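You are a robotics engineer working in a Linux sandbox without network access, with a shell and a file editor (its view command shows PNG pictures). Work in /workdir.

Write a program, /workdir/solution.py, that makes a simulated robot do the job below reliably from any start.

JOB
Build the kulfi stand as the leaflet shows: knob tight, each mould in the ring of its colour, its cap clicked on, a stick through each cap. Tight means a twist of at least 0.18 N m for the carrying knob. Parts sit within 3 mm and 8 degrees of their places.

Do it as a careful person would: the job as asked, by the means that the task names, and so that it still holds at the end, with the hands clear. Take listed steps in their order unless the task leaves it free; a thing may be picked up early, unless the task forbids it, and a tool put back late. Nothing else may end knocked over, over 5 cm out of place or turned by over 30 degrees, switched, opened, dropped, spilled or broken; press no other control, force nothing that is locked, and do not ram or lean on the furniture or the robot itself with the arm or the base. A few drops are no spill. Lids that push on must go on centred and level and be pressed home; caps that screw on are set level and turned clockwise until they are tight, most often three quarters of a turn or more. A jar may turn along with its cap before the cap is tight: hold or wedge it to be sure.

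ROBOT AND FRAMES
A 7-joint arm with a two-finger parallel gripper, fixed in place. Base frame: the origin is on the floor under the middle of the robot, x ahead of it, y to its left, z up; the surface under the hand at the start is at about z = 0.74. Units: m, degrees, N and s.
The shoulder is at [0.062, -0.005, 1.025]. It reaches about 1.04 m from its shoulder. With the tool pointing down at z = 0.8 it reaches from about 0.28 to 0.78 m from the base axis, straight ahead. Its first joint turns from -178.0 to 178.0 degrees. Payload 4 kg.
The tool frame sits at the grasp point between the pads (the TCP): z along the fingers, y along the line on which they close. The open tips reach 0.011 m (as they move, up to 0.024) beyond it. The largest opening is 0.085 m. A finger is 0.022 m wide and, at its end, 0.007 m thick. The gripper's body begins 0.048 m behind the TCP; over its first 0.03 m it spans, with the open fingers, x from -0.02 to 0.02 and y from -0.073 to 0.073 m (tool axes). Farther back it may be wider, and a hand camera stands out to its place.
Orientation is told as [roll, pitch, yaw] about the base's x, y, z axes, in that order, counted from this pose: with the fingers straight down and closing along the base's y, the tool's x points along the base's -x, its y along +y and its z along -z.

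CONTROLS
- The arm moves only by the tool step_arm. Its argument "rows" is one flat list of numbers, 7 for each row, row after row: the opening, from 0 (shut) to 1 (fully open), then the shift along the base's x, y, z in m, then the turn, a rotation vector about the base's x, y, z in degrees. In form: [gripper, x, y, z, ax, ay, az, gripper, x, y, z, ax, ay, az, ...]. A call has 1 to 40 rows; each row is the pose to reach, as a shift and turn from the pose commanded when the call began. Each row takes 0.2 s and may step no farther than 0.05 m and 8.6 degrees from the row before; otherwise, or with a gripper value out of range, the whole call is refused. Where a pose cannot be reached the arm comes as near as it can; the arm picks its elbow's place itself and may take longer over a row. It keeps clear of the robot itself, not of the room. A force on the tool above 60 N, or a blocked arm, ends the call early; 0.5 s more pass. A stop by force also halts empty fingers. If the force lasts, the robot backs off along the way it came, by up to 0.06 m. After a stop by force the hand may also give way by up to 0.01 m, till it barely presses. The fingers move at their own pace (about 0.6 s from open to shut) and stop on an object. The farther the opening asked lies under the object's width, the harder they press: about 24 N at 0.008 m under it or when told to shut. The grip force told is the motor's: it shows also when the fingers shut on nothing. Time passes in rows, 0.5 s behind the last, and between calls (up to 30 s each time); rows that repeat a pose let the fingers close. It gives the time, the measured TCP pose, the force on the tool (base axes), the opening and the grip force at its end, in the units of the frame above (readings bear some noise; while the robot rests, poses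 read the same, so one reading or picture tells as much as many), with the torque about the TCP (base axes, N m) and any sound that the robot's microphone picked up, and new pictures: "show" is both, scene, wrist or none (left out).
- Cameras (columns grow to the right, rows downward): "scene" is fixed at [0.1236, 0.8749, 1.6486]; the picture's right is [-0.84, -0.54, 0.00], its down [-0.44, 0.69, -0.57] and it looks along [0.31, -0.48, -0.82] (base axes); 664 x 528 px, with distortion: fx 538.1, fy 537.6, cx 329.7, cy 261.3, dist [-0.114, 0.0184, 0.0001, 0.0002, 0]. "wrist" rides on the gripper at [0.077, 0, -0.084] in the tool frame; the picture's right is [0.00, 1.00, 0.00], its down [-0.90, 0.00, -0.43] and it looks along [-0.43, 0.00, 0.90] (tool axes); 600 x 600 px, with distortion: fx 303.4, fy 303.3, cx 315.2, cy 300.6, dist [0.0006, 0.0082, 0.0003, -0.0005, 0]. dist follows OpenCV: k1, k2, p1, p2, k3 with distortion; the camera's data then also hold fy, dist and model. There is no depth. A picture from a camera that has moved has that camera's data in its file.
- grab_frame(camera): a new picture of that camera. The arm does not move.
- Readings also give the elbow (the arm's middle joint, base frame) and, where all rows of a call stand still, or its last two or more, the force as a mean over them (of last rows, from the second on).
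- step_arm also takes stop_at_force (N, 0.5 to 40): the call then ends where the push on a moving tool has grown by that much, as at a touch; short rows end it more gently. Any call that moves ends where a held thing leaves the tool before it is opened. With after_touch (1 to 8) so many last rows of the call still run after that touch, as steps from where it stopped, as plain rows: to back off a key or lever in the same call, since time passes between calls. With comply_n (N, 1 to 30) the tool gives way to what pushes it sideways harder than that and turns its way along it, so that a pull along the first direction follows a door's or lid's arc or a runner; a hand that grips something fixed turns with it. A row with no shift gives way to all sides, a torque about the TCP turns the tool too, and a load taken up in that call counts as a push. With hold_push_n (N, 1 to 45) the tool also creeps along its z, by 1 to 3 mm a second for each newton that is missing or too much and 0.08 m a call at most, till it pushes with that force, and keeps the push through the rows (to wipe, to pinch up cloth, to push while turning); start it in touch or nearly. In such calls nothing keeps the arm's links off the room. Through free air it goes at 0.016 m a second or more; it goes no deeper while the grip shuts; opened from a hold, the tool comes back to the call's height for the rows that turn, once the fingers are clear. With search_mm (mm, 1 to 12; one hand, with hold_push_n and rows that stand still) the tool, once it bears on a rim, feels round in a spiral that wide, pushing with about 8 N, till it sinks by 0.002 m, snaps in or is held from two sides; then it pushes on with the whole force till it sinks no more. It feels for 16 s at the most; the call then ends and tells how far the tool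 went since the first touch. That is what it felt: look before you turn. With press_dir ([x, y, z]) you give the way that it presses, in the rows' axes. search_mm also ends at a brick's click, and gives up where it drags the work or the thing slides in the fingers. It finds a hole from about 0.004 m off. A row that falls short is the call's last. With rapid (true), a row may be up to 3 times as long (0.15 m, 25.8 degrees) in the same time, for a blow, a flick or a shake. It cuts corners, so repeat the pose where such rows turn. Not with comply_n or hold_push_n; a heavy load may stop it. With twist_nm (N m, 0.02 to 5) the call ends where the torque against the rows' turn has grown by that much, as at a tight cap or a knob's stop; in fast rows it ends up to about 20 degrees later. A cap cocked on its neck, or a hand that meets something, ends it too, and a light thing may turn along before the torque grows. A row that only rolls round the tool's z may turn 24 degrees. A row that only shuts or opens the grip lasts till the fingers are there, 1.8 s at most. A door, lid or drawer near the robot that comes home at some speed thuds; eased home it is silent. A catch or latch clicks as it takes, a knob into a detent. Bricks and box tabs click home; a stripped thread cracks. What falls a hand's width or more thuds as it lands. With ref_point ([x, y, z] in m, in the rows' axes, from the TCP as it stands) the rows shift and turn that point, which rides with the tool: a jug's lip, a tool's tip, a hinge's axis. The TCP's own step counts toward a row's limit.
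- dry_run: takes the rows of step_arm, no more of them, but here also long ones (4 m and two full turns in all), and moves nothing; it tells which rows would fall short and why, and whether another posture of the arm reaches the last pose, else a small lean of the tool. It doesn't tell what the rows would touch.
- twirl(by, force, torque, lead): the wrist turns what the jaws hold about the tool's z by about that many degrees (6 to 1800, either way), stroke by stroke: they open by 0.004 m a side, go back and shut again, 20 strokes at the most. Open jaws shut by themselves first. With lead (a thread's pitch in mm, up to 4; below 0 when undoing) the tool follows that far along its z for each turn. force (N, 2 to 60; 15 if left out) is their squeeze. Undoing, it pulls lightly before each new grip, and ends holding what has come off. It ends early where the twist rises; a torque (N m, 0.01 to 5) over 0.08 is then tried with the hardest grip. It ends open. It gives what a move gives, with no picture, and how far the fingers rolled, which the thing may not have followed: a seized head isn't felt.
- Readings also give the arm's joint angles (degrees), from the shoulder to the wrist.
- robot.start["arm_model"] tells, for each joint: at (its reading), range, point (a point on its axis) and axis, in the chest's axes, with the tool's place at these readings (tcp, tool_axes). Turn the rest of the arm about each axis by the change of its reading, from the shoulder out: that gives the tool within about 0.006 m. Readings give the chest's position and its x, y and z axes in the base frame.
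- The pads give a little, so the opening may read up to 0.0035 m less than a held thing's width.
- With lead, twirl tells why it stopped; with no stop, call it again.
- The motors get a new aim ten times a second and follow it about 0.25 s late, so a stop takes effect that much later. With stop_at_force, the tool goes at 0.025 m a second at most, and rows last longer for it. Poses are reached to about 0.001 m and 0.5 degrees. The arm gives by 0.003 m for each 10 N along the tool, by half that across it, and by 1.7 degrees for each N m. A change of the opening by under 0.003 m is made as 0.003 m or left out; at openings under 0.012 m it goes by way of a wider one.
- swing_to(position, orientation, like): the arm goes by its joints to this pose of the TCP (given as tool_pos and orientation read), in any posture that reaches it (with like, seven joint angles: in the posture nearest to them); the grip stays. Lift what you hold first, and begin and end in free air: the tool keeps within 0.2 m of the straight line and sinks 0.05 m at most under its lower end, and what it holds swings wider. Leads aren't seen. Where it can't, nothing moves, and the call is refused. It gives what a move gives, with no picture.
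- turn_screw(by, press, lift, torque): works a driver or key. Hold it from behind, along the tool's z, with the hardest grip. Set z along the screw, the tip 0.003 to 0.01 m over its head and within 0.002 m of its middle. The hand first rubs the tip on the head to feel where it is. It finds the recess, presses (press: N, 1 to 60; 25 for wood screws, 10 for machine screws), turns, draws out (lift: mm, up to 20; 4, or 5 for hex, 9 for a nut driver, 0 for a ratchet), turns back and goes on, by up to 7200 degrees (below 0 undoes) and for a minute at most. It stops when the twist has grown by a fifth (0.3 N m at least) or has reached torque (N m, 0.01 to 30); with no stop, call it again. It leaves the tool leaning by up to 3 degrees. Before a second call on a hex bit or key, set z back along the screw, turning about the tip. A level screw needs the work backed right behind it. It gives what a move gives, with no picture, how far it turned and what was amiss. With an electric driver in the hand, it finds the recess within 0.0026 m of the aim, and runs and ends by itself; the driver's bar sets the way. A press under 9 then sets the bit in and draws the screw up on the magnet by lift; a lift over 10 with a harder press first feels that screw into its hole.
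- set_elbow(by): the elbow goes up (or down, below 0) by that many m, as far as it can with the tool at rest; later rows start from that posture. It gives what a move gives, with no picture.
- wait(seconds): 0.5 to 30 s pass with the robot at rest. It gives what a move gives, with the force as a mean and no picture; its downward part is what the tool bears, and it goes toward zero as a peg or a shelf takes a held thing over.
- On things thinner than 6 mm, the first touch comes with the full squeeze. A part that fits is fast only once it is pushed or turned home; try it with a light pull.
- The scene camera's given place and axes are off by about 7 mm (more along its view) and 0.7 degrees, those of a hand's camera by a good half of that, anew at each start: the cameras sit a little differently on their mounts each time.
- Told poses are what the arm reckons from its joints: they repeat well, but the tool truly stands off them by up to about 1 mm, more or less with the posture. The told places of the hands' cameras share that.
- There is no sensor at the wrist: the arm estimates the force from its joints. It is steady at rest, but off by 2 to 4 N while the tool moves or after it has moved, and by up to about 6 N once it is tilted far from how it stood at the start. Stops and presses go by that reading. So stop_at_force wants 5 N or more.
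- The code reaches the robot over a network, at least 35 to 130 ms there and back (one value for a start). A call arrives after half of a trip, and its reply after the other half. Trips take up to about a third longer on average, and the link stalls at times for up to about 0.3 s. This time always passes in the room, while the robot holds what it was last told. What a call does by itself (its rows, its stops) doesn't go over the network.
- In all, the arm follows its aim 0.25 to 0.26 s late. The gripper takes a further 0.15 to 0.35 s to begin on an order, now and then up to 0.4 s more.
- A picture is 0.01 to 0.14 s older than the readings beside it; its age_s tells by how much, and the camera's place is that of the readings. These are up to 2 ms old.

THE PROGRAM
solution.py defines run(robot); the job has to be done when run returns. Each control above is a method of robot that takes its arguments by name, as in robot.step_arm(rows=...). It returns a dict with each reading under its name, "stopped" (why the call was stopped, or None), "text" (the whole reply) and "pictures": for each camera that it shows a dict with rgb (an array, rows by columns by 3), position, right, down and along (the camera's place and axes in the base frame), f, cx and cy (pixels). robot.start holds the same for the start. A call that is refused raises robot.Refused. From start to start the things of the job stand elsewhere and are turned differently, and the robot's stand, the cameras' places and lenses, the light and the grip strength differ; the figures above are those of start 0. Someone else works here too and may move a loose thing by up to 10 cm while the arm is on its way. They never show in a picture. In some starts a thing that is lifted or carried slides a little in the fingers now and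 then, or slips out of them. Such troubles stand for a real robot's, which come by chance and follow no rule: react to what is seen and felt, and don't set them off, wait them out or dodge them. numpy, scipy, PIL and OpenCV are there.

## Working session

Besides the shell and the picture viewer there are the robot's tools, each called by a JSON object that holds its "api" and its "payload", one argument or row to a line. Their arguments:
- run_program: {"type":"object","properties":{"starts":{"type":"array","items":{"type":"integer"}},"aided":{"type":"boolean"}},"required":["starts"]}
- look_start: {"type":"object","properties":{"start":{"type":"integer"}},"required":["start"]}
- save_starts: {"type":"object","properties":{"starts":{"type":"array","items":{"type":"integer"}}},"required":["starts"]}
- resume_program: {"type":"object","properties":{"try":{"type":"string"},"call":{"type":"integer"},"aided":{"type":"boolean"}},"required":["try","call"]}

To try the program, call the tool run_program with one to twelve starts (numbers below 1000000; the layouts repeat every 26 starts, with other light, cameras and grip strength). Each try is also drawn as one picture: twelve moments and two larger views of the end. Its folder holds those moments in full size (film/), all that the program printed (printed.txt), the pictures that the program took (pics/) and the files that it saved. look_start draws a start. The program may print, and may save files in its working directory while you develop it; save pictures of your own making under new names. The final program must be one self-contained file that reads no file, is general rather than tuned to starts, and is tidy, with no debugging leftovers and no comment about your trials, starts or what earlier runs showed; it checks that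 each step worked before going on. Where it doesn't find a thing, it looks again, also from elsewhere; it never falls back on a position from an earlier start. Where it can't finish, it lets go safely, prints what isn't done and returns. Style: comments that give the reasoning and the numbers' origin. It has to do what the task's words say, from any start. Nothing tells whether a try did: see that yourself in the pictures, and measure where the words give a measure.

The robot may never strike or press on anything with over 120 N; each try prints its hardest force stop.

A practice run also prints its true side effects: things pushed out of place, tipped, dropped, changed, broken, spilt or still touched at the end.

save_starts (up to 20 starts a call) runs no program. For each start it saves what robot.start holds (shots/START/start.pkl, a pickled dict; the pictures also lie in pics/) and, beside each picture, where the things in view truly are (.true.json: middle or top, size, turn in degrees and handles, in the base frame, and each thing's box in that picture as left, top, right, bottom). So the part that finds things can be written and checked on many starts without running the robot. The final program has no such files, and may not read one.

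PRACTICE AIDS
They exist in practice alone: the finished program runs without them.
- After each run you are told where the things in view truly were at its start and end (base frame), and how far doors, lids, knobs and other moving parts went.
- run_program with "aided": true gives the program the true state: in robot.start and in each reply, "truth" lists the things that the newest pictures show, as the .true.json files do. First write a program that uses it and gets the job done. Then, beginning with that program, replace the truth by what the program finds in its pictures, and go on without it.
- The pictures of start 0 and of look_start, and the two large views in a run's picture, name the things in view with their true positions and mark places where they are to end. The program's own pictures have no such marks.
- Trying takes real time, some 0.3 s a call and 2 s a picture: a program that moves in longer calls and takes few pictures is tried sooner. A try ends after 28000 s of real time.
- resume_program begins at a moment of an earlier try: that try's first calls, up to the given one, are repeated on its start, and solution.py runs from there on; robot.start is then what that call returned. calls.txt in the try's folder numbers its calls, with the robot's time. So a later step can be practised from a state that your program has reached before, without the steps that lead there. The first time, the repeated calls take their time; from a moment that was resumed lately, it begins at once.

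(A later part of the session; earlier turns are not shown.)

```bash
cd /workdir && cut -c1-150 runs/032_start109/log.txt | tail -16; cat src/05_head.py src/10_base.py src/30_view.py src/40_shape.py src/44_hand.py
```

```text
1271.0    placed pic 4 [-0.4  0.2 -0.4  1.1 -0.3  0. ] sup 0.70/0.77 seen 1.7  0.6
1271.0    z 266.5 F [-2.3 -1.5  1.4] T [ 0.42 -0.21  0.15] w 84.6 built ['green cap', 'stick for the blue cap', 'stick for the green cap', 'stick for 
1271.0 == green cap final cost 4.5 slant -16 w 15/29 tcp [ 1.  0. 39.] call 10
1286.2    close pic 5 [-0.7  0.2  0.2  0.5  0.3  0. ] sup 0.77/0.77 seen 0.9  0.98
1288.4    close pic 6 [ 0.1  0.2  0.3 -0.1  0.1  0. ] sup 0.71/0.71 seen 1.7  0.99
1290.2    at grasp [ 0.56 -0.17  0.18] F [ 0.8 -0.9  0.7]
1291.6    closed 14.0 23.1 F [ 1.  -1.   0.6]
1298.5    call 18 stopped in row 10: FORCE
1298.5    lowered -5.0 [ 0.49 -0.6  -0.78] F [ 0.  -0.6  2. ]
1318.3    stand pic 10 [ 0.2  0.1 -0.1  0.   0.   0.2] sup 0.57/0.57 seen 30.7 
1318.3    carrier pic 10 [ 0.9  0.3 -0.4  0.4 -0.2  0. ] sup 0.43/0.43 seen 4.8 
1318.3    carrier pic 10 [ 0.2 -0.5 -0.2 -0.6 -0.8  0. ] sup 0.42/0.42 seen 5.1 
1318.3    carrier pic 10 [-0.2  0.1 -0.  -0.1 -0.1  0. ] sup 0.50/0.51 seen 5.8 
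1318.3    carrier pic 10 [ 0.   0.2 -0.1  0.3 -0.   0. ] sup 0.48/0.48 seen 5.8 
1318.3    placed pic 10 [-0.6  0.3  0.4 -0.3  0.6  0. ] sup 0.81/0.83 seen 1.7  0.8
1325.8 END calls 32 pics 10 cpu 15
"""Builds the kulfi stand in the leaflet's order: drip dish, holder plate, spacer, knob, moulds, caps, sticks.

The wrist camera surveys the table and is calibrated on the hand's own outline. Parts are found by fitting models of
their shapes to the edges in several pictures. Then each part is looked at from close by, gripped, measured in the
fingers, lined up over its seat, lowered by feel, fastened and looked at again. A step that fails raises a Setback,
after which the part is searched for anew and its grip is planned afresh.
"""
import collections
import copy
import functools
import itertools
import re

import cv2
import numpy as np
from scipy import ndimage
from scipy.spatial import KDTree
from scipy.spatial.transform import Rotation

MM = 0.001
X, Y, Z = np.eye(3)
TABLE_Z = 0.74  # told with the job; the parts' true heights are measured
BOARD_Z = TABLE_Z + 10 * MM  # the wooden boards that the parts are laid out on


class Setback(Exception):
    """A step did not work; the caller looks again and makes a new plan."""


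# ---------------------------------------------------------------- geometry
# A pose is a 4x4 matrix. Angles are in degrees.

def unit(v):
    v = np.asarray(v, float)
    return v / np.maximum(np.linalg.norm(v, axis=-1, keepdims=True), 1e-12)


def norm(v):
    return np.linalg.norm(v, axis=-1)


def wrap(angle, period=360.0):
    return (angle + period / 2) % period - period / 2


def heading(v):
    return np.degrees(np.arctan2(v[1], v[0]))


def towards(angle):
    return np.array([np.cos(np.radians(angle)), np.sin(np.radians(angle)), 0.0])


def angle_between(a, b):
    return np.degrees(np.arccos(np.clip(unit(a) @ unit(b), -1, 1)))


def cross(a, b):
    return np.array([a[1] * b[2] - a[2] * b[1], a[2] * b[0] - a[0] * b[2], a[0] * b[1] - a[1] * b[0]])


def signed_angle(a, b, axis):
    return np.degrees(np.arctan2(cross(a, b) @ axis, a @ b))


def turn(axis, angle):
    return cv2.Rodrigues(np.radians(angle) * np.asarray(axis, float))[0]


def rotvec(matrix):
    return Rotation.from_matrix(matrix[:3, :3]).as_rotvec(degrees=True)


def pose(position=(0, 0, 0), axes=None):
    result = np.eye(4)
    result[:3, 3] = position
    if axes is not None:
        result[:3, :3] = axes
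    return result


def inverse(frame):
    return np.linalg.inv(frame)


def apply(frame, points):
    return np.asarray(points, float) @ frame[:3, :3].T + frame[:3, 3]


def shifted(frame, shift):
    return pose(frame[:3, 3] + shift, frame[:3, :3])


def turned_about(frame, point, rotation):
    return pose(point + rotation @ (frame[:3, 3] - point), rotation @ frame[:3, :3])


def shortest_turn(a, b):
    """The smallest rotation that takes direction a to direction b."""
    axis = cross(a, b)
    if norm(axis) < 1e-9:
        axis = cross(a, X if abs(a[0]) < 0.9 else Y)
    return turn(unit(axis), angle_between(a, b))


def blend(a, b, share):
    between = rotvec(b[:3, :3] @ a[:3, :3].T)
    return pose(a[:3, 3] + share * (b[:3, 3] - a[:3, 3]), turn(between, share) @ a[:3, :3])


def gap(a, b):
    """Distance and angle between two poses."""
    cosine = (np.trace(a[:3, :3].T @ b[:3, :3]) - 1) / 2
    return norm(a[:3, 3] - b[:3, 3]), np.degrees(np.arccos(np.clip(cosine, -1, 1)))


def tool_axes(camera_side, lean=0.0):
    """Fingers down, closing on a level line, with the camera towards the heading camera_side.

    A positive lean swings the fingertips towards that side, which brings the camera on top.
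    """
    return turn(Z, camera_side) @ turn(Y, -lean) @ np.diag([1.0, -1.0, -1.0])


def small_pose(values):
    """A pose from a shift in mm and a rotation vector in degrees."""
    return pose(np.asarray(values[:3]) * MM, turn(values[3:], 1))
# ---------------------------------------------------------------- pictures

class Mount:
    """Where the wrist camera sits on the tool: as told, and the correction that calibration finds."""

    def __init__(self):
        self.samples = []
        self.told = np.eye(4)
        self.correction = np.eye(4)
        self.grey = None  # the table's colour as this camera shows it

    def note(self, tool, camera):
        # The tool's angles are told to 0.1 degrees only, so the told mount is averaged.
        self.samples.append(inverse(tool) @ camera)
        mean = np.mean(self.samples, axis=0)
        self.told = pose(mean[:3, 3], Rotation.from_matrix(mean[:3, :3]).as_matrix())

    @property
    def true(self):
        return self.told @ self.correction


class View:
    """One picture with the place of its camera."""

    def __init__(self, picture, mount=None, width=None):
        self.rgb = np.ascontiguousarray(picture["rgb"])
        axes = np.array([picture["right"], picture["down"], picture["along"]]).T
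        self.told = pose(picture["position"], Rotation.from_matrix(axes).as_matrix())
        self.focal = np.array([picture["f"], picture.get("fy", picture["f"])])
        self.centre = np.array([picture["cx"], picture["cy"]])
        self.dist = np.array(picture.get("dist", np.zeros(5)), float)
        self.mount, self.width = mount, width
        self.maps = {}
        self.hidden_by = []  # what the hand held
        self.masked = []  # the same, where nothing of interest lies in front of it
        self.range = self.focal[0] * 1.9 * MM  # farther off, a pixel is too coarse for the small parts

    @property
    def camera(self):
        return self.told if self.mount is None else self.told @ self.mount.correction

    @property
    def eye(self):
        return self.camera[:3, 3]

    @property
    def tool(self):
        return self.told @ inverse(self.mount.told)

    def pixels(self, local):
        """Pixels of points in the camera's frame; NaN behind it and where the lens model folds over."""
        depth = np.where(local[..., 2] > 5 * MM, local[..., 2], np.nan)
        x, y = local[..., 0] / depth, local[..., 1] / depth
        r2 = x * x + y * y
        k1, k2, p1, p2, k3 = self.dist.tolist()
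        radial = np.where(r2 < 2.5, 1 + r2 * (k1 + r2 * (k2 + r2 * k3)), np.nan)
        return np.stack([x * radial + 2 * p1 * x * y + p2 * (r2 + 2 * x * x),
                         y * radial + 2 * p2 * x * y + p1 * (r2 + 2 * y * y)], -1) * self.focal + self.centre

    def project(self, points):
        return self.pixels(apply(inverse(self.camera), points))


def sample(image, pixels, outside=0.0):
    """The image's values at an array of pixels of any shape, between the pixels' centres."""
    flat = np.nan_to_num(pixels.reshape(-1, 2), nan=-9.0).astype(np.float32)
    count = len(flat)
    flat = np.vstack([flat, np.zeros((512 - count % 512, 2), np.float32)])  # remap wants a short-sided grid
    values = cv2.remap(image, flat.reshape(-1, 512, 2), None, cv2.INTER_LINEAR, borderValue=[outside] * 4)
    return values.reshape(len(flat), *image.shape[2:])[:count].reshape(pixels.shape[:-1] + image.shape[2:])


def cells(image, pixels):
    """Rows and columns of the nearest pixels; the border's where they lie outside."""
    nearest = np.clip(np.nan_to_num(pixels) + 0.5, 0, np.float32(image.shape[1::-1]) - 1).astype(np.int32)
    return nearest[..., 1], nearest[..., 0]


def pick(image, pixels):
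    return image[cells(image, pixels)]
# ---------------------------------------------------------------- shapes

def loop(size, height, square, at=(0, 0)):
    """Points round a circle or a square, with the outward direction at each."""
    if square:
        out = np.repeat([X, Y, -X, -Y], 7, axis=0)
        points = size * (out + np.cross(Z, out) * np.tile(np.linspace(-0.75, 0.75, 7), 4)[:, None])
    else:
        count = int(np.clip(size / (0.5 * MM), 20, 100))
        out = np.array([towards(angle) for angle in np.linspace(0, 360, count, endpoint=False)])
        points = size * out
    return points + [*at, height], out


class Solid:
    """A convex piece round the z axis, round or square. Its profile is (half width, height) in mm, upwards."""

    def __init__(self, *profile, square=False):
        self.profile = np.array(profile) * MM
        self.square = square
        steps = unit(np.diff(self.profile, axis=0))
        self.slopes = np.vstack([[0, -1], np.c_[steps[:, 1], -steps[:, 0]], [0, 1]])  # the faces' normals
        sides = [towards(angle) for angle in np.arange(0, 360, 90 if square else 15 if profile[0][0] < 30 else 9)]
        planes = [[*(slope[0] * side + slope[1] * Z), slope @ corner]
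                  for slope, corner in zip(self.slopes[1:-1], self.profile) for side in sides]
        self.planes = np.array(planes + [[0, 0, -1, -self.profile[0, 1]], [0, 0, 1, self.profile[-1, 1]]])

    def creases(self):
        """Rows of point, tangent and the normals of the two faces that meet there."""
        rows = []
        for (size, height), below, above in zip(self.profile, self.slopes, self.slopes[1:]):
            points, out = loop(size, height, self.square)
            rows += zip(points, np.cross(Z, out), below[0] * out + below[1] * Z, above[0] * out + above[1] * Z)
        if self.square:
            size, (low, high) = self.profile[:, 0].max(), self.profile[[0, -1], 1]
            for a, b in ((X, Y), (Y, -X), (-X, -Y), (-Y, X)):
                rows += [(size * (a + b) + z * Z, Z, a, b) for z in np.arange(low + 2 * MM, high - MM, 2 * MM)]
        return rows

    def flanks(self, eye):
        """Where the sight from eye grazes the round sides: arrays of point, tangent and normal."""
        found = []
        for low, high, slope in zip(self.profile, self.profile[1:], self.slopes[1:]):
            count = min(int(norm(high - low) / (2 * MM)), 25)
            cosine = (slope @ low - slope[1] * eye[2]) / (slope[0] * np.hypot(eye[0], eye[1]) + 1e-12)
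            if self.square or count == 0 or abs(cosine) >= 1:
                continue
            line = low + (high - low) * (np.arange(count)[:, None] + 0.5) / count
            for side in (-1, 1):
                plane = np.array([towards(heading(eye) + side * np.degrees(np.arccos(cosine))), Z])
                rows = np.empty((count, 3, 3))
                rows[:, 0], rows[:, 1], rows[:, 2] = line @ plane, unit(high - low) @ plane, slope @ plane
                found.append(rows)
        return found

    def crossing(self, eye, points, grow=0.0):
        """Where each ray from eye (0) through a point (1) enters the piece; infinity where it misses."""
        speed = (points - eye) @ self.planes[:, :3].T
        times = (self.planes[:, 3] + grow - self.planes[:, :3] @ eye) / np.where(speed == 0, 1e-12, speed)
        enter = np.where(speed < 0, times, 0).max(1)
        return np.where(enter < np.where(speed >= 0, times, np.inf).min(1), enter, np.inf)

    def distance(self, points):
        """From the surface, below zero inside. Off a corner it is too small, which is the safe side."""
        wide = np.abs(points[..., :2]).max(-1) if self.square else np.hypot(points[..., 0], points[..., 1])
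        corners = np.vstack([self.profile[:1], self.profile])
        return (np.stack([wide, points[..., 2]], -1) @ self.slopes.T - (self.slopes * corners).sum(1)).max(-1)

    def surface(self):
        spacing = 4 * MM
        outline = np.vstack([[0, self.profile[0, 1]], self.profile, [0, self.profile[-1, 1]]])
        points = []
        for a, b in zip(outline, outline[1:]):
            for size, height in np.linspace(a, b, int(norm(b - a) / spacing) + 1, endpoint=False):
                angles = np.linspace(0, 2 * np.pi, 8 * int(0.8 * size / spacing + 1), endpoint=False)
                out = np.c_[np.cos(angles), np.sin(angles)]
                if self.square:
                    out /= np.abs(out).max(1, keepdims=True)
                points.append(np.c_[size * out, np.full(len(out), height)])
        return np.vstack(points)


def mark(size, height, facing=1, square=False, at=(0, 0)):
    """A hole's lip or a printed line on a face that looks up (1) or down (-1), in mm, as rows like creases."""
    points, out = loop(size * MM, height * MM, square, np.array(at) * MM)
    return [(point, cross(Z, way), facing * Z, facing * Z) for point, way in zip(points, out)]


class Shape:
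    """A part's form. Its origin is the middle of its underside, and z is up in the finished stand.

    hollow: radius and depth, in mm, of a recess in the underside.
    """

    def __init__(self, solids, marks=(), hollow=(0, 0)):
        self.solids, self.hollow = solids, np.array(hollow) * MM
        self.creases = np.array([row for solid in solids for row in solid.creases()] + sum(marks, []))
        bend = (self.creases[:, 2] * self.creases[:, 3]).sum(1)
        self.plain = (bend < 0.5) | (bend > 1 - 1e-9)  # sharp corners and marks show without being outline
        centred = np.abs((self.creases[:, 0] * self.creases[:, 1]).sum(1)) < 1e-9
        self.round = ndimage.binary_opening(centred, np.ones(5))  # those that look the same at any spin
        self.keyed = not self.round.all()
        self.height = max(solid.profile[-1, 1] for solid in solids)
        self.radius = max(solid.profile[:, 0].max() for solid in solids)
        self.middle = self.height / 2 * Z
        self.bound = np.hypot(self.radius, self.height / 2)
        self.surface = np.vstack([solid.surface for solid in solids])

    def distance(self, points):
        return np.min([solid.distance(points) for solid in self.solids], axis=0)

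    def crossing(self, eye, points, grow=0.0):
        return np.min([solid.crossing(eye, points, grow) for solid in self.solids], axis=0)

    def edges(self, eye, round_only=False):
        """The edges seen from eye: points, and directions across them (outwards at an outline)."""
        point, tangent, first, second = self.creases.transpose(1, 0, 2)
        front = ((eye - point) * first).sum(1) > 0, ((eye - point) * second).sum(1) > 0
        shown = (front[0] != front[1]) | (front[0] & self.plain)
        if round_only:
            shown &= self.round
        rows = np.concatenate([np.stack([point, tangent, first + second], 1)[shown]]
                              + [flank for solid in self.solids for flank in solid.flanks(eye)])
        met = self.crossing(eye, rows[:, 0], -0.4 * MM)
        entry = eye + np.minimum(met, 1)[:, None] * (rows[:, 0] - eye)
        in_hollow = (norm(entry[:, :2]) < self.hollow[0]) & (entry[:, 2] < 0.5 * MM) & (rows[:, 0, 2] <= self.hollow[1])
        rows = rows[(met > 1) | in_hollow]
        points = rows[:, 0]
        across = unit(np.cross(rows[:, 1], points - eye))
        across *= np.where((across * rows[:, 2]).sum(1) < 0, -1, 1)[:, None]
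        return points, across
# ---------------------------------------------------------------- the hand

FAR = 20 * MM  # room that is ample


def link_end(width):
    """A finger swings on a 57.5 mm link; this is the link's run along the tool's y and z."""
    out = width / 2 - 5.65 * MM
    return np.array([out, np.sqrt((57.5 * MM) ** 2 - out ** 2)])


def fingertip(width):
    """How far the tips reach beyond the TCP: 11 mm when open, 24 mm when nearly shut."""
    return link_end(width)[1] - 33 * MM


class Hand:
    """The gripper at one opening, with camera and wrist, as boxes with rounded edges in the tool's frame."""

    def __init__(self, width):
        self.boxes = []
        half, tip = width / 2 / MM, fingertip(width) / MM
        self.tips = np.array([[0, half + 3.6, tip], [0, -half - 3.6, tip]]) * MM
        pivot = np.array([13.2, -77.5])
        knuckle = pivot + link_end(width) / MM
        swing = heading(link_end(width)) - heading(link_end(0.0853))
        crank = [30.6, -83.5] + 31.7 * towards(swing - 6.8)[:2]
        for a, b, half_x, half_y in (((half + 3.6, tip - 37.5), (half + 3.6, tip), 11, 3.6),  # pad
                                     ((half + 9, tip - 38), (half + 5.5, tip - 5), 8, 4.5),  # its back
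                                     ((half + 9, tip - 36), (half + 30, tip - 52), 13.5, 8),  # finger joint
                                     (pivot, knuckle + 6 * unit(knuckle - pivot), 19.5, 6.5),  # inner link
                                     (crank + [0, -6], (half + 25.5, tip - 51), 13.5, 7)):  # outer link
            for side in (1, -1):
                self.add_bar([0, side * a[0], a[1]], [0, side * b[0], b[1]], half_x, half_y, rounding=3)
        self.fingers = len(self.boxes)
        self.add_bar([0, 0, -48], [0, 0, -70], 16, 22, rounding=3)  # palm
        self.add_bar([0, 0, -66], [0, 0, -90], 31, 40, rounding=5)  # its shoulders
        self.add_bar([0, 0, -66], [0, 0, -180], 38, 43, rounding=25)  # gripper's body
        self.add_bar([0, 0, -120], [0, 0, -360], 47, 47, rounding=45)  # wrist
        self.add_bar([77, 0, -83], [91, 0, -112], 18, 18, rounding=4)  # camera, with room for its mount's error
        self.add_bar([30, 0, -122], [85, 0, -100], 9, 12)  # its bracket
        self.add_bar([30, 0, -157], [82, 0, -157], 24, 50, rounding=12)  # housing above the camera
        self.add_bar([-30, 0, -127], [-63, 0, -127], 22, 20)  # plug opposite
        signs = np.array(list(itertools.product((-1, 1), repeat=3)))
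        self.corners = np.array([apply(frame, signs * (half - 0.3 * rounding)) for frame, half, rounding in self.boxes])

    def add_bar(self, a, b, half_x, half_y, rounding=0):
        a, b = np.array(a) * MM, np.array(b) * MM
        along = unit(b - a)
        x = X if a[0] == b[0] else cross(Y, along)
        frame = pose((a + b) / 2, np.array([x, cross(along, x), along]).T)
        self.boxes.append((frame, np.array([half_x * MM, half_y * MM, norm(b - a) / 2]), rounding * MM))

    def distances(self, points):
        """For each box, its distance from the nearest of the points: below zero if one is inside, FAR at most."""
        result = np.full(len(self.boxes), FAR)
        points = points[within(points, self.corners.reshape(-1, 3), FAR)]
        for index, (frame, half, rounding) in enumerate(self.boxes if len(points) else ()):
            near = points[within(points, self.corners[index], FAR + 0.3 * rounding)]
            if len(near):
                over = np.abs((near - frame[:3, 3]) @ frame[:3, :3]) - (half - rounding)
                result[index] = (norm(np.maximum(over, 0)) + np.minimum(over.max(1), 0)).min() - rounding
        return np.minimum(result, FAR)


def within(points, corners, margin):
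    return ((points > corners.min(0) - margin) & (points < corners.max(0) + margin)).all(1)


@functools.lru_cache(64)
def hand_at(width):
    return Hand(width)
```

```bash
cd /workdir && cat src/46_maps.py src/50_fit.py src/58_calib.py
```

```text
# ---------------------------------------------------------------- maps made from a picture

# Hue (degrees), saturation and value of each paint, once the table's grey has been scaled to 1.
PAINTS = {"red": ((-15, 18), (0.3, 2), (0.1, 9)), "green": ((95, 150), (0.24, 2), (0.08, 9)),
          "blue": ((205, 245), (0.3, 2), (0.1, 9)), "yellow": ((30, 62), (0.25, 2), (0.15, 9)),
          "wood": ((22, 50), (0.24, 0.72), (0.3, 9)), "slate": ((195, 232), (0.11, 0.3), (0.25, 1.1)),
          "black": ((-60, 300), (0, 0.4), (0, 0.5)), "grey": ((-60, 300), (0, 0.2), (0.5, 9))}
BAMBOO = (0.705, 0.572, 0.418)  # the shares of red, green and blue in a stick, in light and shade alike
EDGE_WAYS = 8  # directions that edges are sorted into


def cached(make):
    """Keeps a map that is made from a view with that view."""
    def lookup(view, *arguments):
        key = (make.__name__, *arguments)
        if key not in view.maps:
            view.maps[key] = make(view, *arguments)
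        return view.maps[key]
    return lookup


@functools.lru_cache(6)  # quickly made and large, so it is kept for the views of one fit only
def smooth(view):
    return cv2.GaussianBlur(view.rgb.astype(np.float32), (0, 0), 0.6)


@cached
def open_sight(view):
    """1 where the picture is not covered by the hand."""
    free = np.zeros(view.rgb.shape[:2], np.uint8)
    free[1:-1, 1:-1] = 1
    if view.mount is not None:
        free[500:] = 0  # the palm
        hand = hand_at(view.width)
        for corners in hand.corners[:hand.fingers]:
            local = apply(inverse(view.mount.true), corners)
            pixels = local[:, :2] / np.maximum(local[:, 2:], 5 * MM) * view.focal + view.centre
            cv2.fillConvexPoly(free, cv2.convexHull(pixels.astype(np.int32)), 0)
    return cv2.erode(blanked(free, view, view.masked), np.ones((11, 11), np.uint8))


def blanked(mask, view, parts):
    mask = mask.copy()
    for part, solid in ((part, solid) for part in parts for solid in part.shape.solids):
        outline = view.project(apply(part.pose, solid.surface))
        outline = outline[np.isfinite(outline).all(1)]
        if len(outline):
            cv2.fillConvexPoly(mask, cv2.convexHull(outline.astype(np.int32)), 0)
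    return mask


def in_sight(view, points, blockers=()):
    """Which points the view shows, past the hand and past the given parts."""
    seen = sample(open_sight(view), view.project(points)) > 0
    eye, middle = view.eye, points.mean(0)
    spread = norm(points - middle).max()
    for other in [*blockers, *view.hidden_by]:
        share = np.clip((other.middle - eye) @ (middle - eye) / norm(middle - eye) ** 2, 0, 1)
        if seen.any() and norm(eye + share * (middle - eye) - other.middle) < spread + other.shape.bound:
            back = inverse(other.pose)
            seen &= other.shape.crossing(apply(back, eye), apply(back, points), 0.5 * MM) > 0.985
    return seen


def table_grey(views):
    """The table's colour: it is the greenest of the large grey things."""
    pixels = np.vstack([cv2.blur(view.rgb.astype(float), (7, 7))[::4, ::4].reshape(-1, 3) for view in views])
    greys = pixels[(np.ptp(pixels, axis=1) < 0.22 * pixels.max(1)) & (pixels.max(1) > 70)]
    tints = greys / greys[:, 1:2]
    table = np.argsort(tints @ [0.7, 0, 0.3])[:len(greys) * 3 // 10]
    return np.median(greys[table, 1]) * np.median(tints[table], axis=0)


def balanced(view):
    """The picture, scaled so that the table is 1 in each colour."""
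    return smooth(view) / np.float32(table_grey([view]) if view.mount is None else view.mount.grey)


@cached
def edge_ways(view):
    """For each pixel on an edge, the direction across it in steps of 180 / EDGE_WAYS degrees; elsewhere NaN."""
    soft = cv2.GaussianBlur(smooth(view), (0, 0), 0.6)
    dx, dy = cv2.Sobel(soft, cv2.CV_32F, 1, 0), cv2.Sobel(soft, cv2.CV_32F, 0, 1)
    edges = cv2.Canny(dx.astype(np.int16), dy.astype(np.int16), 20, 36, L2gradient=True) > 0
    double = np.arctan2(2 * (dx * dy).sum(2), (dx * dx - dy * dy).sum(2))
    return np.where(edges, double * EDGE_WAYS / (2 * np.pi), np.nan).astype(np.float16)


@cached
def edge_gaps(view):
    """For each direction, the distance to the nearest edge of that direction, in quarter pixels."""
    ways = edge_ways(view).astype(np.float32)
    return np.array([np.minimum(4 * gaps(np.abs(wrap(ways - way, EDGE_WAYS)) < 0.9), 255)
                     for way in range(EDGE_WAYS)], np.uint8)


def gaps(mask):
    return np.minimum(cv2.distanceTransform(np.uint8(~mask), cv2.DIST_L2, 5), 120)


def painted(view, paint):
    if paint == "edge":
        return np.isfinite(edge_ways(view))
    hsv = cv2.cvtColor(balanced(view) * np.float32([0.98, 1.05, 1.03]), cv2.COLOR_RGB2HSV)  # the table's tint put back
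    hsv[..., 0] = (hsv[..., 0] + 60) % 360 - 60
    mask = cv2.inRange(hsv, *np.array(PAINTS[paint], float).T) > 0
    if paint == "yellow":  # wood is duller and redder; glare dulls the yellow, but leaves its hue
        mask &= hsv[..., 1] + 0.04 * (hsv[..., 0] - 34) > 0.78
    return cv2.medianBlur(np.uint8(mask), 3) > 0


@cached
def paint_gaps(view, paint):
    """Pixels to the nearest of that paint; within it, less than zero by the way to its border."""
    mask = painted(view, paint)
    return np.int8(np.round(gaps(mask) - gaps(~mask)))
# ---------------------------------------------------------------- fitting shapes to pictures

CHANCE = 0.25  # share of a shape's edges that clutter meets by chance


class Match:
    """Edge points of a thing at a pose, each paired with the picture's best edge within reach pixels across it."""

    def __init__(self, view, frame, local, across, reach):
        self.view, self.local, self.pixels = view, local, view.project(apply(frame, local))
        self.scale = view.focal[0] / norm(frame[:3, 3] - view.eye)
        along = unit(np.cross(across, local - apply(inverse(frame), view.eye)))
        tangents = unit(view.project(apply(frame, local + 1e-4 * along)) - self.pixels)
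        self.normals = tangents[:, ::-1] * [1, -1]
        outwards = view.project(apply(frame, local + 1e-4 * across)) - self.pixels
        self.normals *= np.sign((outwards * self.normals).sum(1))[:, None]

        steps = np.arange(-reach - 1, reach + 1.1, 0.5)
        spots = (self.pixels[:, None, None] + steps[None, :, None, None] * self.normals[:, None, None]
                 + np.array([-1.2, 0, 1.2])[None, None, :, None] * tangents[:, None, None])
        profile = sample(smooth(view), spots).mean(2)
        slope = norm(profile[:, :-2] - profile[:, 2:])
        before, peak, after = slope[:, :-2], slope[:, 1:-1], slope[:, 2:]
        merit = np.sqrt(peak) * np.exp(-(steps[2:-2] / reach) ** 2) * (peak >= before) * (peak > after)
        best = np.arange(len(local)), merit.argmax(1)
        bend = np.minimum(before - 2 * peak + after, -1e-6)
        self.offsets = steps[2:-2][best[1]] + np.clip(0.25 * (before - after) / bend, -0.5, 0.5)[best]
        # Grain makes slopes of about 3 grey levels a pixel; from 10 on an edge counts fully.
        self.weights = np.clip((peak[best] - 3) / 7, 0, 1) * (merit[best] > 0)

    @classmethod
    def of_part(cls, part, view, reach, blockers=()):
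        local, across = part.shape.edges(apply(inverse(part.pose), view.eye))
        seen = in_sight(view, apply(part.pose, local), blockers)
        match = cls(view, part.pose, local[seen], across[seen], reach)
        match.share = seen.mean()
        return match

    def misses(self, frame):
        """In pixels, were the part at that pose."""
        moved = self.view.project(apply(frame, self.local)) - self.pixels
        return np.nan_to_num((moved * self.normals).sum(1) - self.offsets)

    def trust(self, frame, reach):
        """Weights for the misses: edges are good to 0.3 px, but a view counts as 25 separate edges at most."""
        weights = self.weights / (1 + (self.misses(frame) / (0.35 * reach)) ** 2) ** 2
        return np.sqrt(weights / max(1, weights.sum() / 25)) / 0.3

    def support(self, slack=0.8):
        """How well each edge is met. From close by, the shapes' own errors of some 0.3 mm add to the slack."""
        return self.weights * np.exp(-0.5 * self.offsets ** 2 / (slack ** 2 + (0.3 * MM * self.scale) ** 2))

    def hits(self, frames, slack):
        """For many poses at once: about how many of the edges would be met within slack pixels."""
        some = slice(None, None, len(self.local) // 120 + 1)
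        points = self.local[some] @ frames[:, :3, :3].swapaxes(1, 2) + frames[:, None, :3, 3]
        ways = np.round(np.nan_to_num(heading(self.normals[some].T)) * EDGE_WAYS / 180).astype(int) % EDGE_WAYS
        off = edge_gaps(self.view)[(ways, *cells(self.view.rgb, self.view.project(points)))] / 4
        return np.maximum(1 - (off / slack) ** 2, 0).sum(1) * some.step


def cast_about(merit):
    """The six values of best merit, up to about 2.5 off: random guesses, ever closer round the best so far."""
    rng, best = np.random.default_rng(0), np.zeros((10, 6))
    for size, slack in ((1.1, 5), (0.45, 3.5), (0.2, 2.5), (0.1, 2)):
        guesses = np.vstack([best, np.repeat(best, 70, axis=0) + rng.normal(0, size, (700, 6))])
        best = guesses[np.argsort(-merit(guesses, slack) * np.exp(-0.01 * norm(guesses) ** 2))[:10]]
    return best[0]


def gauss_newton(misses, weights, values, rounds=2):
    """Reweighted least squares on values that are scaled to be about 1 off at most."""
    for _ in range(rounds):
        here, scale = misses(values), weights(values)
        slopes = np.array([misses(values + 1e-3 * step) - here for step in np.eye(len(values))]) * scale / 1e-3
        values = values - np.linalg.solve(slopes @ slopes.T + np.eye(len(values)), slopes @ (here * scale) + values)
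    return values


class Fit:
    """Moves a part, with any riders that are fixed to it, until the edges lie on those of the views.

    spread: how far off it may be, in mm along and degrees about the axes (the base's, if none are given).
    With wide, the nearest edges need not be the right ones, and the whole spread is searched first.
    """

    def __init__(self, part, views, spread, blockers=(), axes=None, pivot=None, riders=(), wide=False):
        anchor = pose(part.middle if pivot is None else pivot, axes)
        spread, values = np.array(spread, float), np.zeros(7)
        group = [part, *riders]

        def motion(x):
            return anchor @ small_pose(x[:6] * spread) @ inverse(anchor)

        def match(reach):
            moved = [one.at(motion(values) @ one.pose) for one in group]
            return [(one, Match.of_part(now, view, reach, [*blockers, *(other for other in moved if other is not now)]))
                    for one, now in zip(group, moved) for view in views]

        def misses(x):  # the last value lets all outlines grow a little, as blur and bloom make them
            move = motion(x)
            return np.concatenate([found.misses(move @ one.pose) + 0.2 * x[6] for one, found in pairs])

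        def merit(guesses, slack):
            motions = np.array([motion(guess) for guess in guesses])
            return sum(found.hits(motions @ one.pose, slack) for one, found in pairs)

        if wide:
            pairs = match(2)
            values[:6] = cast_about(merit)
        for reach in (3, 2, 1.5):
            pairs = match(reach)
            values = gauss_newton(
                misses, lambda x: np.concatenate([found.trust(motion(x) @ one.pose, reach) for one, found in pairs]),
                values)
        self.change = values[:6] * spread
        self.pose = motion(values) @ part.pose
        if not part.shape.keyed:  # a spin about its own axis does not show, so none is made up
            self.pose[:3, :3] = shortest_turn(part.pose[:3, 2], self.pose[:3, 2]) @ part.pose[:3, :3]
        self.part, self.motion = part.at(self.pose), self.pose @ inverse(part.pose)
        self.matches = [found for _, found in match(2)]
        self.seen, self.support = self.evidence(views)

    def evidence(self, views):
        """How much these views show, in whole views of one part, and what share of those edges is met."""
        matches = [found for found in self.matches if found.view in views]
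        support = np.concatenate([found.support() for found in matches])
        return sum(found.share for found in matches), support.sum() / (len(support) + 3)


def track(part, views, usual, unusual, blockers=(), **how):
    """The fit within the usual spread, unless one within the unusual is clearly better: the more so, the less is seen."""
    near, far = Fit(part, views, usual, blockers, **how), Fit(part, views, unusual, blockers, wide=True, **how)
    near.other, far.other = far, near
    return far if far.support > near.support + 0.08 / np.clip(near.seen, 0.1, 0.8) else near


def colour_slopes(view, points):
    """Along a line of points: the change of each colour per pixel, and the steps in pixels."""
    pixels = view.project(points)
    steps = np.gradient(pixels, axis=0)
    return (sample(smooth(view), pixels + unit(steps)) - sample(smooth(view), pixels - unit(steps))) / 2, steps


def peaks(values):
    return values == ndimage.maximum_filter1d(values, 7)


def bamboo(view, pixels):
    """How much the colour at the pixels is a stick's, from 0 to 1."""
    return np.exp(-(norm(unit(sample(smooth(view), pixels) / view.mount.grey) - BAMBOO) / 0.1) ** 2)


def stick_slide(stick, view):
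    """How far a held stick has slid along itself. Between the pads it is dark, up to where its upper end shows.

    The end's face may be lit or not, which moves its edge by 5 mm: a slide that is shorter is not told.
    """
    far_side = -unit(((view.eye - stick.middle) @ stick.pose[:3, :3]) * [1, 1, 0])
    slides = np.arange(-22, 4, 0.1) * MM
    slopes = colour_slopes(view, apply(stick.pose, STICK.radius * far_side + (STICK.height + slides[:, None]) * Z))[0]
    rise = slopes.max(1)
    ends = slides[peaks(rise) & (rise > max(8, 0.4 * rise.max()))]
    return ends[0] if len(ends) and norm(slopes[slides > -5 * MM]).max() < 10 else 0.0


def stick_swivel(stick, view, pivot):
    """How far a held stick has swivelled about the line on which the pads close.

    That leaves it on much the same line in the picture, so only its tip tells: an edge, with flanks and no
    other edge all the way from the fingertips up to it.
    """
    hinge, sight = view.tool[:3, 1], view.eye - stick.pose[:3, 3]
    radius, height = STICK.solids[0].profile[1]
    tip = apply(stick.pose, radius * unit((sight @ stick.pose[:3, :3]) * [1, 1, 0]) + height * Z)
    if angle_between(sight, stick.pose[:3, 2]) > 58 or not in_sight(view, tip[None])[0]:
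        return 0.0

    def likeness(end):
        line = np.linspace(end, pivot, 500)
        slope, steps = map(norm, colour_slopes(view, line))
        flanks = np.mean([Match(view, np.eye(4), line + radius * side, 0 * line + side, 2).support(1.3)
                          for side in (hinge, -hinge)], axis=0)
        way = np.cumsum(steps)  # the tip's own blur reaches 3 px in
        faults = np.maximum(slope - 3, 0) * (0.12 * steps * (way > 3) + 0.3 * peaks(slope) * (way > 1.5))
        return ((flanks - 0.4) * steps - faults)[in_sight(view, line + 5 * MM * hinge)].sum()

    end_on = angle_between(tip - pivot, pivot - view.eye)
    angles = np.arange(-min(end_on, 22), 22, 0.1) * np.sign(cross(hinge, tip - pivot) @ sight)
    tips = np.array([pivot + turn(hinge, angle) @ (tip - pivot) for angle in angles])
    edge = norm(colour_slopes(view, tips)[0])
    return angles[max(np.flatnonzero(peaks(edge)),
                      key=lambda i: likeness(tips[i]) + 2.5 * np.sqrt(min(edge[i], 25)) - 0.2 * abs(angles[i]))]


def stick_in_gap(stick, view):
    """The pose of a stick that points away from the camera, so that its tip shows only in the gap between the pads.

    It was taken off the table by the pads' corners, which let it swing both ways. Its tip is a round edge, with
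    bamboo all the way up to it.
    """
    hinge, tip, pivot = view.tool[:3, 1], apply(stick.pose, 1 * MM * Z), apply(stick.pose, 110 * MM * Z)
    end_on = angle_between(tip - pivot, pivot - view.eye)
    hinge = hinge * np.sign(cross(hinge, tip - pivot) @ (view.eye - tip))
    side = unit(cross(hinge, tip - pivot))
    swings = np.array(list(itertools.product(np.arange(max(4 - end_on, -15), 15, 0.2), np.arange(-2.4, 2.5, 0.15))))
    tips = pivot + Rotation.from_rotvec(swings @ [hinge, side], degrees=True).apply(tip - pivot)
    ends, root = view.project(tips), view.project(pivot)
    likeness = (bamboo(view, np.linspace(root, ends, 100)) - 0.5).mean(0) * norm(ends - root)
    radius, outwards = STICK.radius * view.focal[0] / norm(tip - view.eye), heading(ends.mean(0) - root)
    rim = [norm(sample(smooth(view), ends + (radius + 1) * way) - sample(smooth(view), ends + (radius - 1) * way))
           for way in (towards(outwards + angle)[:2] for angle in range(-80, 81, 20))]
    best = np.argmax(np.log(np.add(rim, 3)).mean(0) + 0.25 * likeness - np.abs(swings) @ [0.01, 0.03])
    return turned_about(stick.pose, pivot, turn(swings[best] @ [hinge, side], 1))
# ---------------------------------------------------------------- calibrating the wrist camera

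# The open hand's outline as the camera sees it, for the finger on the +y side: each edge's two ends in the
# tool's frame (mm) and the way out across it. Pad's back edge, tip, flank and corner, finger's back, palm.
HAND_EDGES = (((-11, 42.6, -24), (-11, 42.6, 4), -X), ((-6, 42.6, 10.75), (5, 42.6, 10.75), Z),
              ((11, 48.97, 1), (11, 48.97, 4.5), Y), ((9.5, 44, 9.22), (9.5, 48, 9.22), Z),
              ((8.3, 55.05, -18), (8.3, 55.05, -8), Y), ((10.8, 9, -49.18), (10.8, 13.5, -49.18), Z))
MOUNT_SPREAD = np.array([4, 4, 4, 0.4, 0.4, 0.4])  # mm and degrees, as told


def calibrate_by_hand(views):
    """The mount is told some 4 mm off, and the parts fit to 0.5 mm: the hand's outline shows where it truly is."""
    mount, view = views[0].mount, copy.copy(views[0])
    view.rgb, view.maps = np.percentile([view.rgb for view in views], 70, axis=0), {}  # only the hand stays dark
    sides = list(itertools.product(HAND_EDGES, ((1, 1, 1), (1, -1, 1))))
    points = np.vstack([np.linspace(a, b, 8) * side * MM for (a, b, _), side in sides])
    across = np.repeat([out * side for (_, _, out), side in sides], 8, axis=0)
    brightness = smooth(view).max(2)
    dark = brightness < 0.68 * np.median(brightness[300:450, 250:380])  # against the gap between the fingers
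    outside = gaps(dark) - gaps(~dark)

    def tool_with(values):
        mount.correction = small_pose(values * MOUNT_SPREAD)
        return view.tool

    def off_outline(values):
        return sample(outside, view.project(apply(tool_with(values), points)))

    values = np.zeros(6)
    for _ in range(10):
        slopes = np.array([off_outline(values + 0.1 * step) - off_outline(values) for step in np.eye(6)[:3]]) / 0.1
        values[:3] -= np.linalg.lstsq(slopes.T, off_outline(values), rcond=None)[0]
    for reach in (3, 2, 1.5):
        match = Match(view, tool_with(values), points, across, reach)
        values = gauss_newton(lambda x: match.misses(tool_with(x)),
                              lambda x: 0.25 * match.trust(tool_with(x), reach), values)
    tool_with(values)


def calibrate_by_parts(views, parts):
    """Turns the mount about the TCP, which the hand has fixed, until all views agree on the parts' poses."""
    mount = views[0].mount
    start = mount.true

    def poses(values):
        mount.correction = inverse(mount.told) @ pose(axes=turn(values[:3] * MOUNT_SPREAD[3:], 1)) @ start
        return [part.pose @ pose(3 * MM * shift) for part, shift in zip(parts, values[3:].reshape(-1, 3))]

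    values = np.zeros(3 + 3 * len(parts))
    for reach in (5, 4, 3, 2, 1.5):
        groups = [[Match.of_part(part.at(frame), view, reach, [other for other in parts if other is not part])
                   for view in showing(part, views)] for part, frame in zip(parts, poses(values))]
        values = gauss_newton(
            lambda x: np.concatenate([m.misses(frame) for group, frame in zip(groups, poses(x)) for m in group]),
            lambda x: np.concatenate([m.trust(frame, reach) for group, frame in zip(groups, poses(x)) for m in group]),
            values)
    for part, frame in zip(parts, poses(values)):
        part.pose = frame
```

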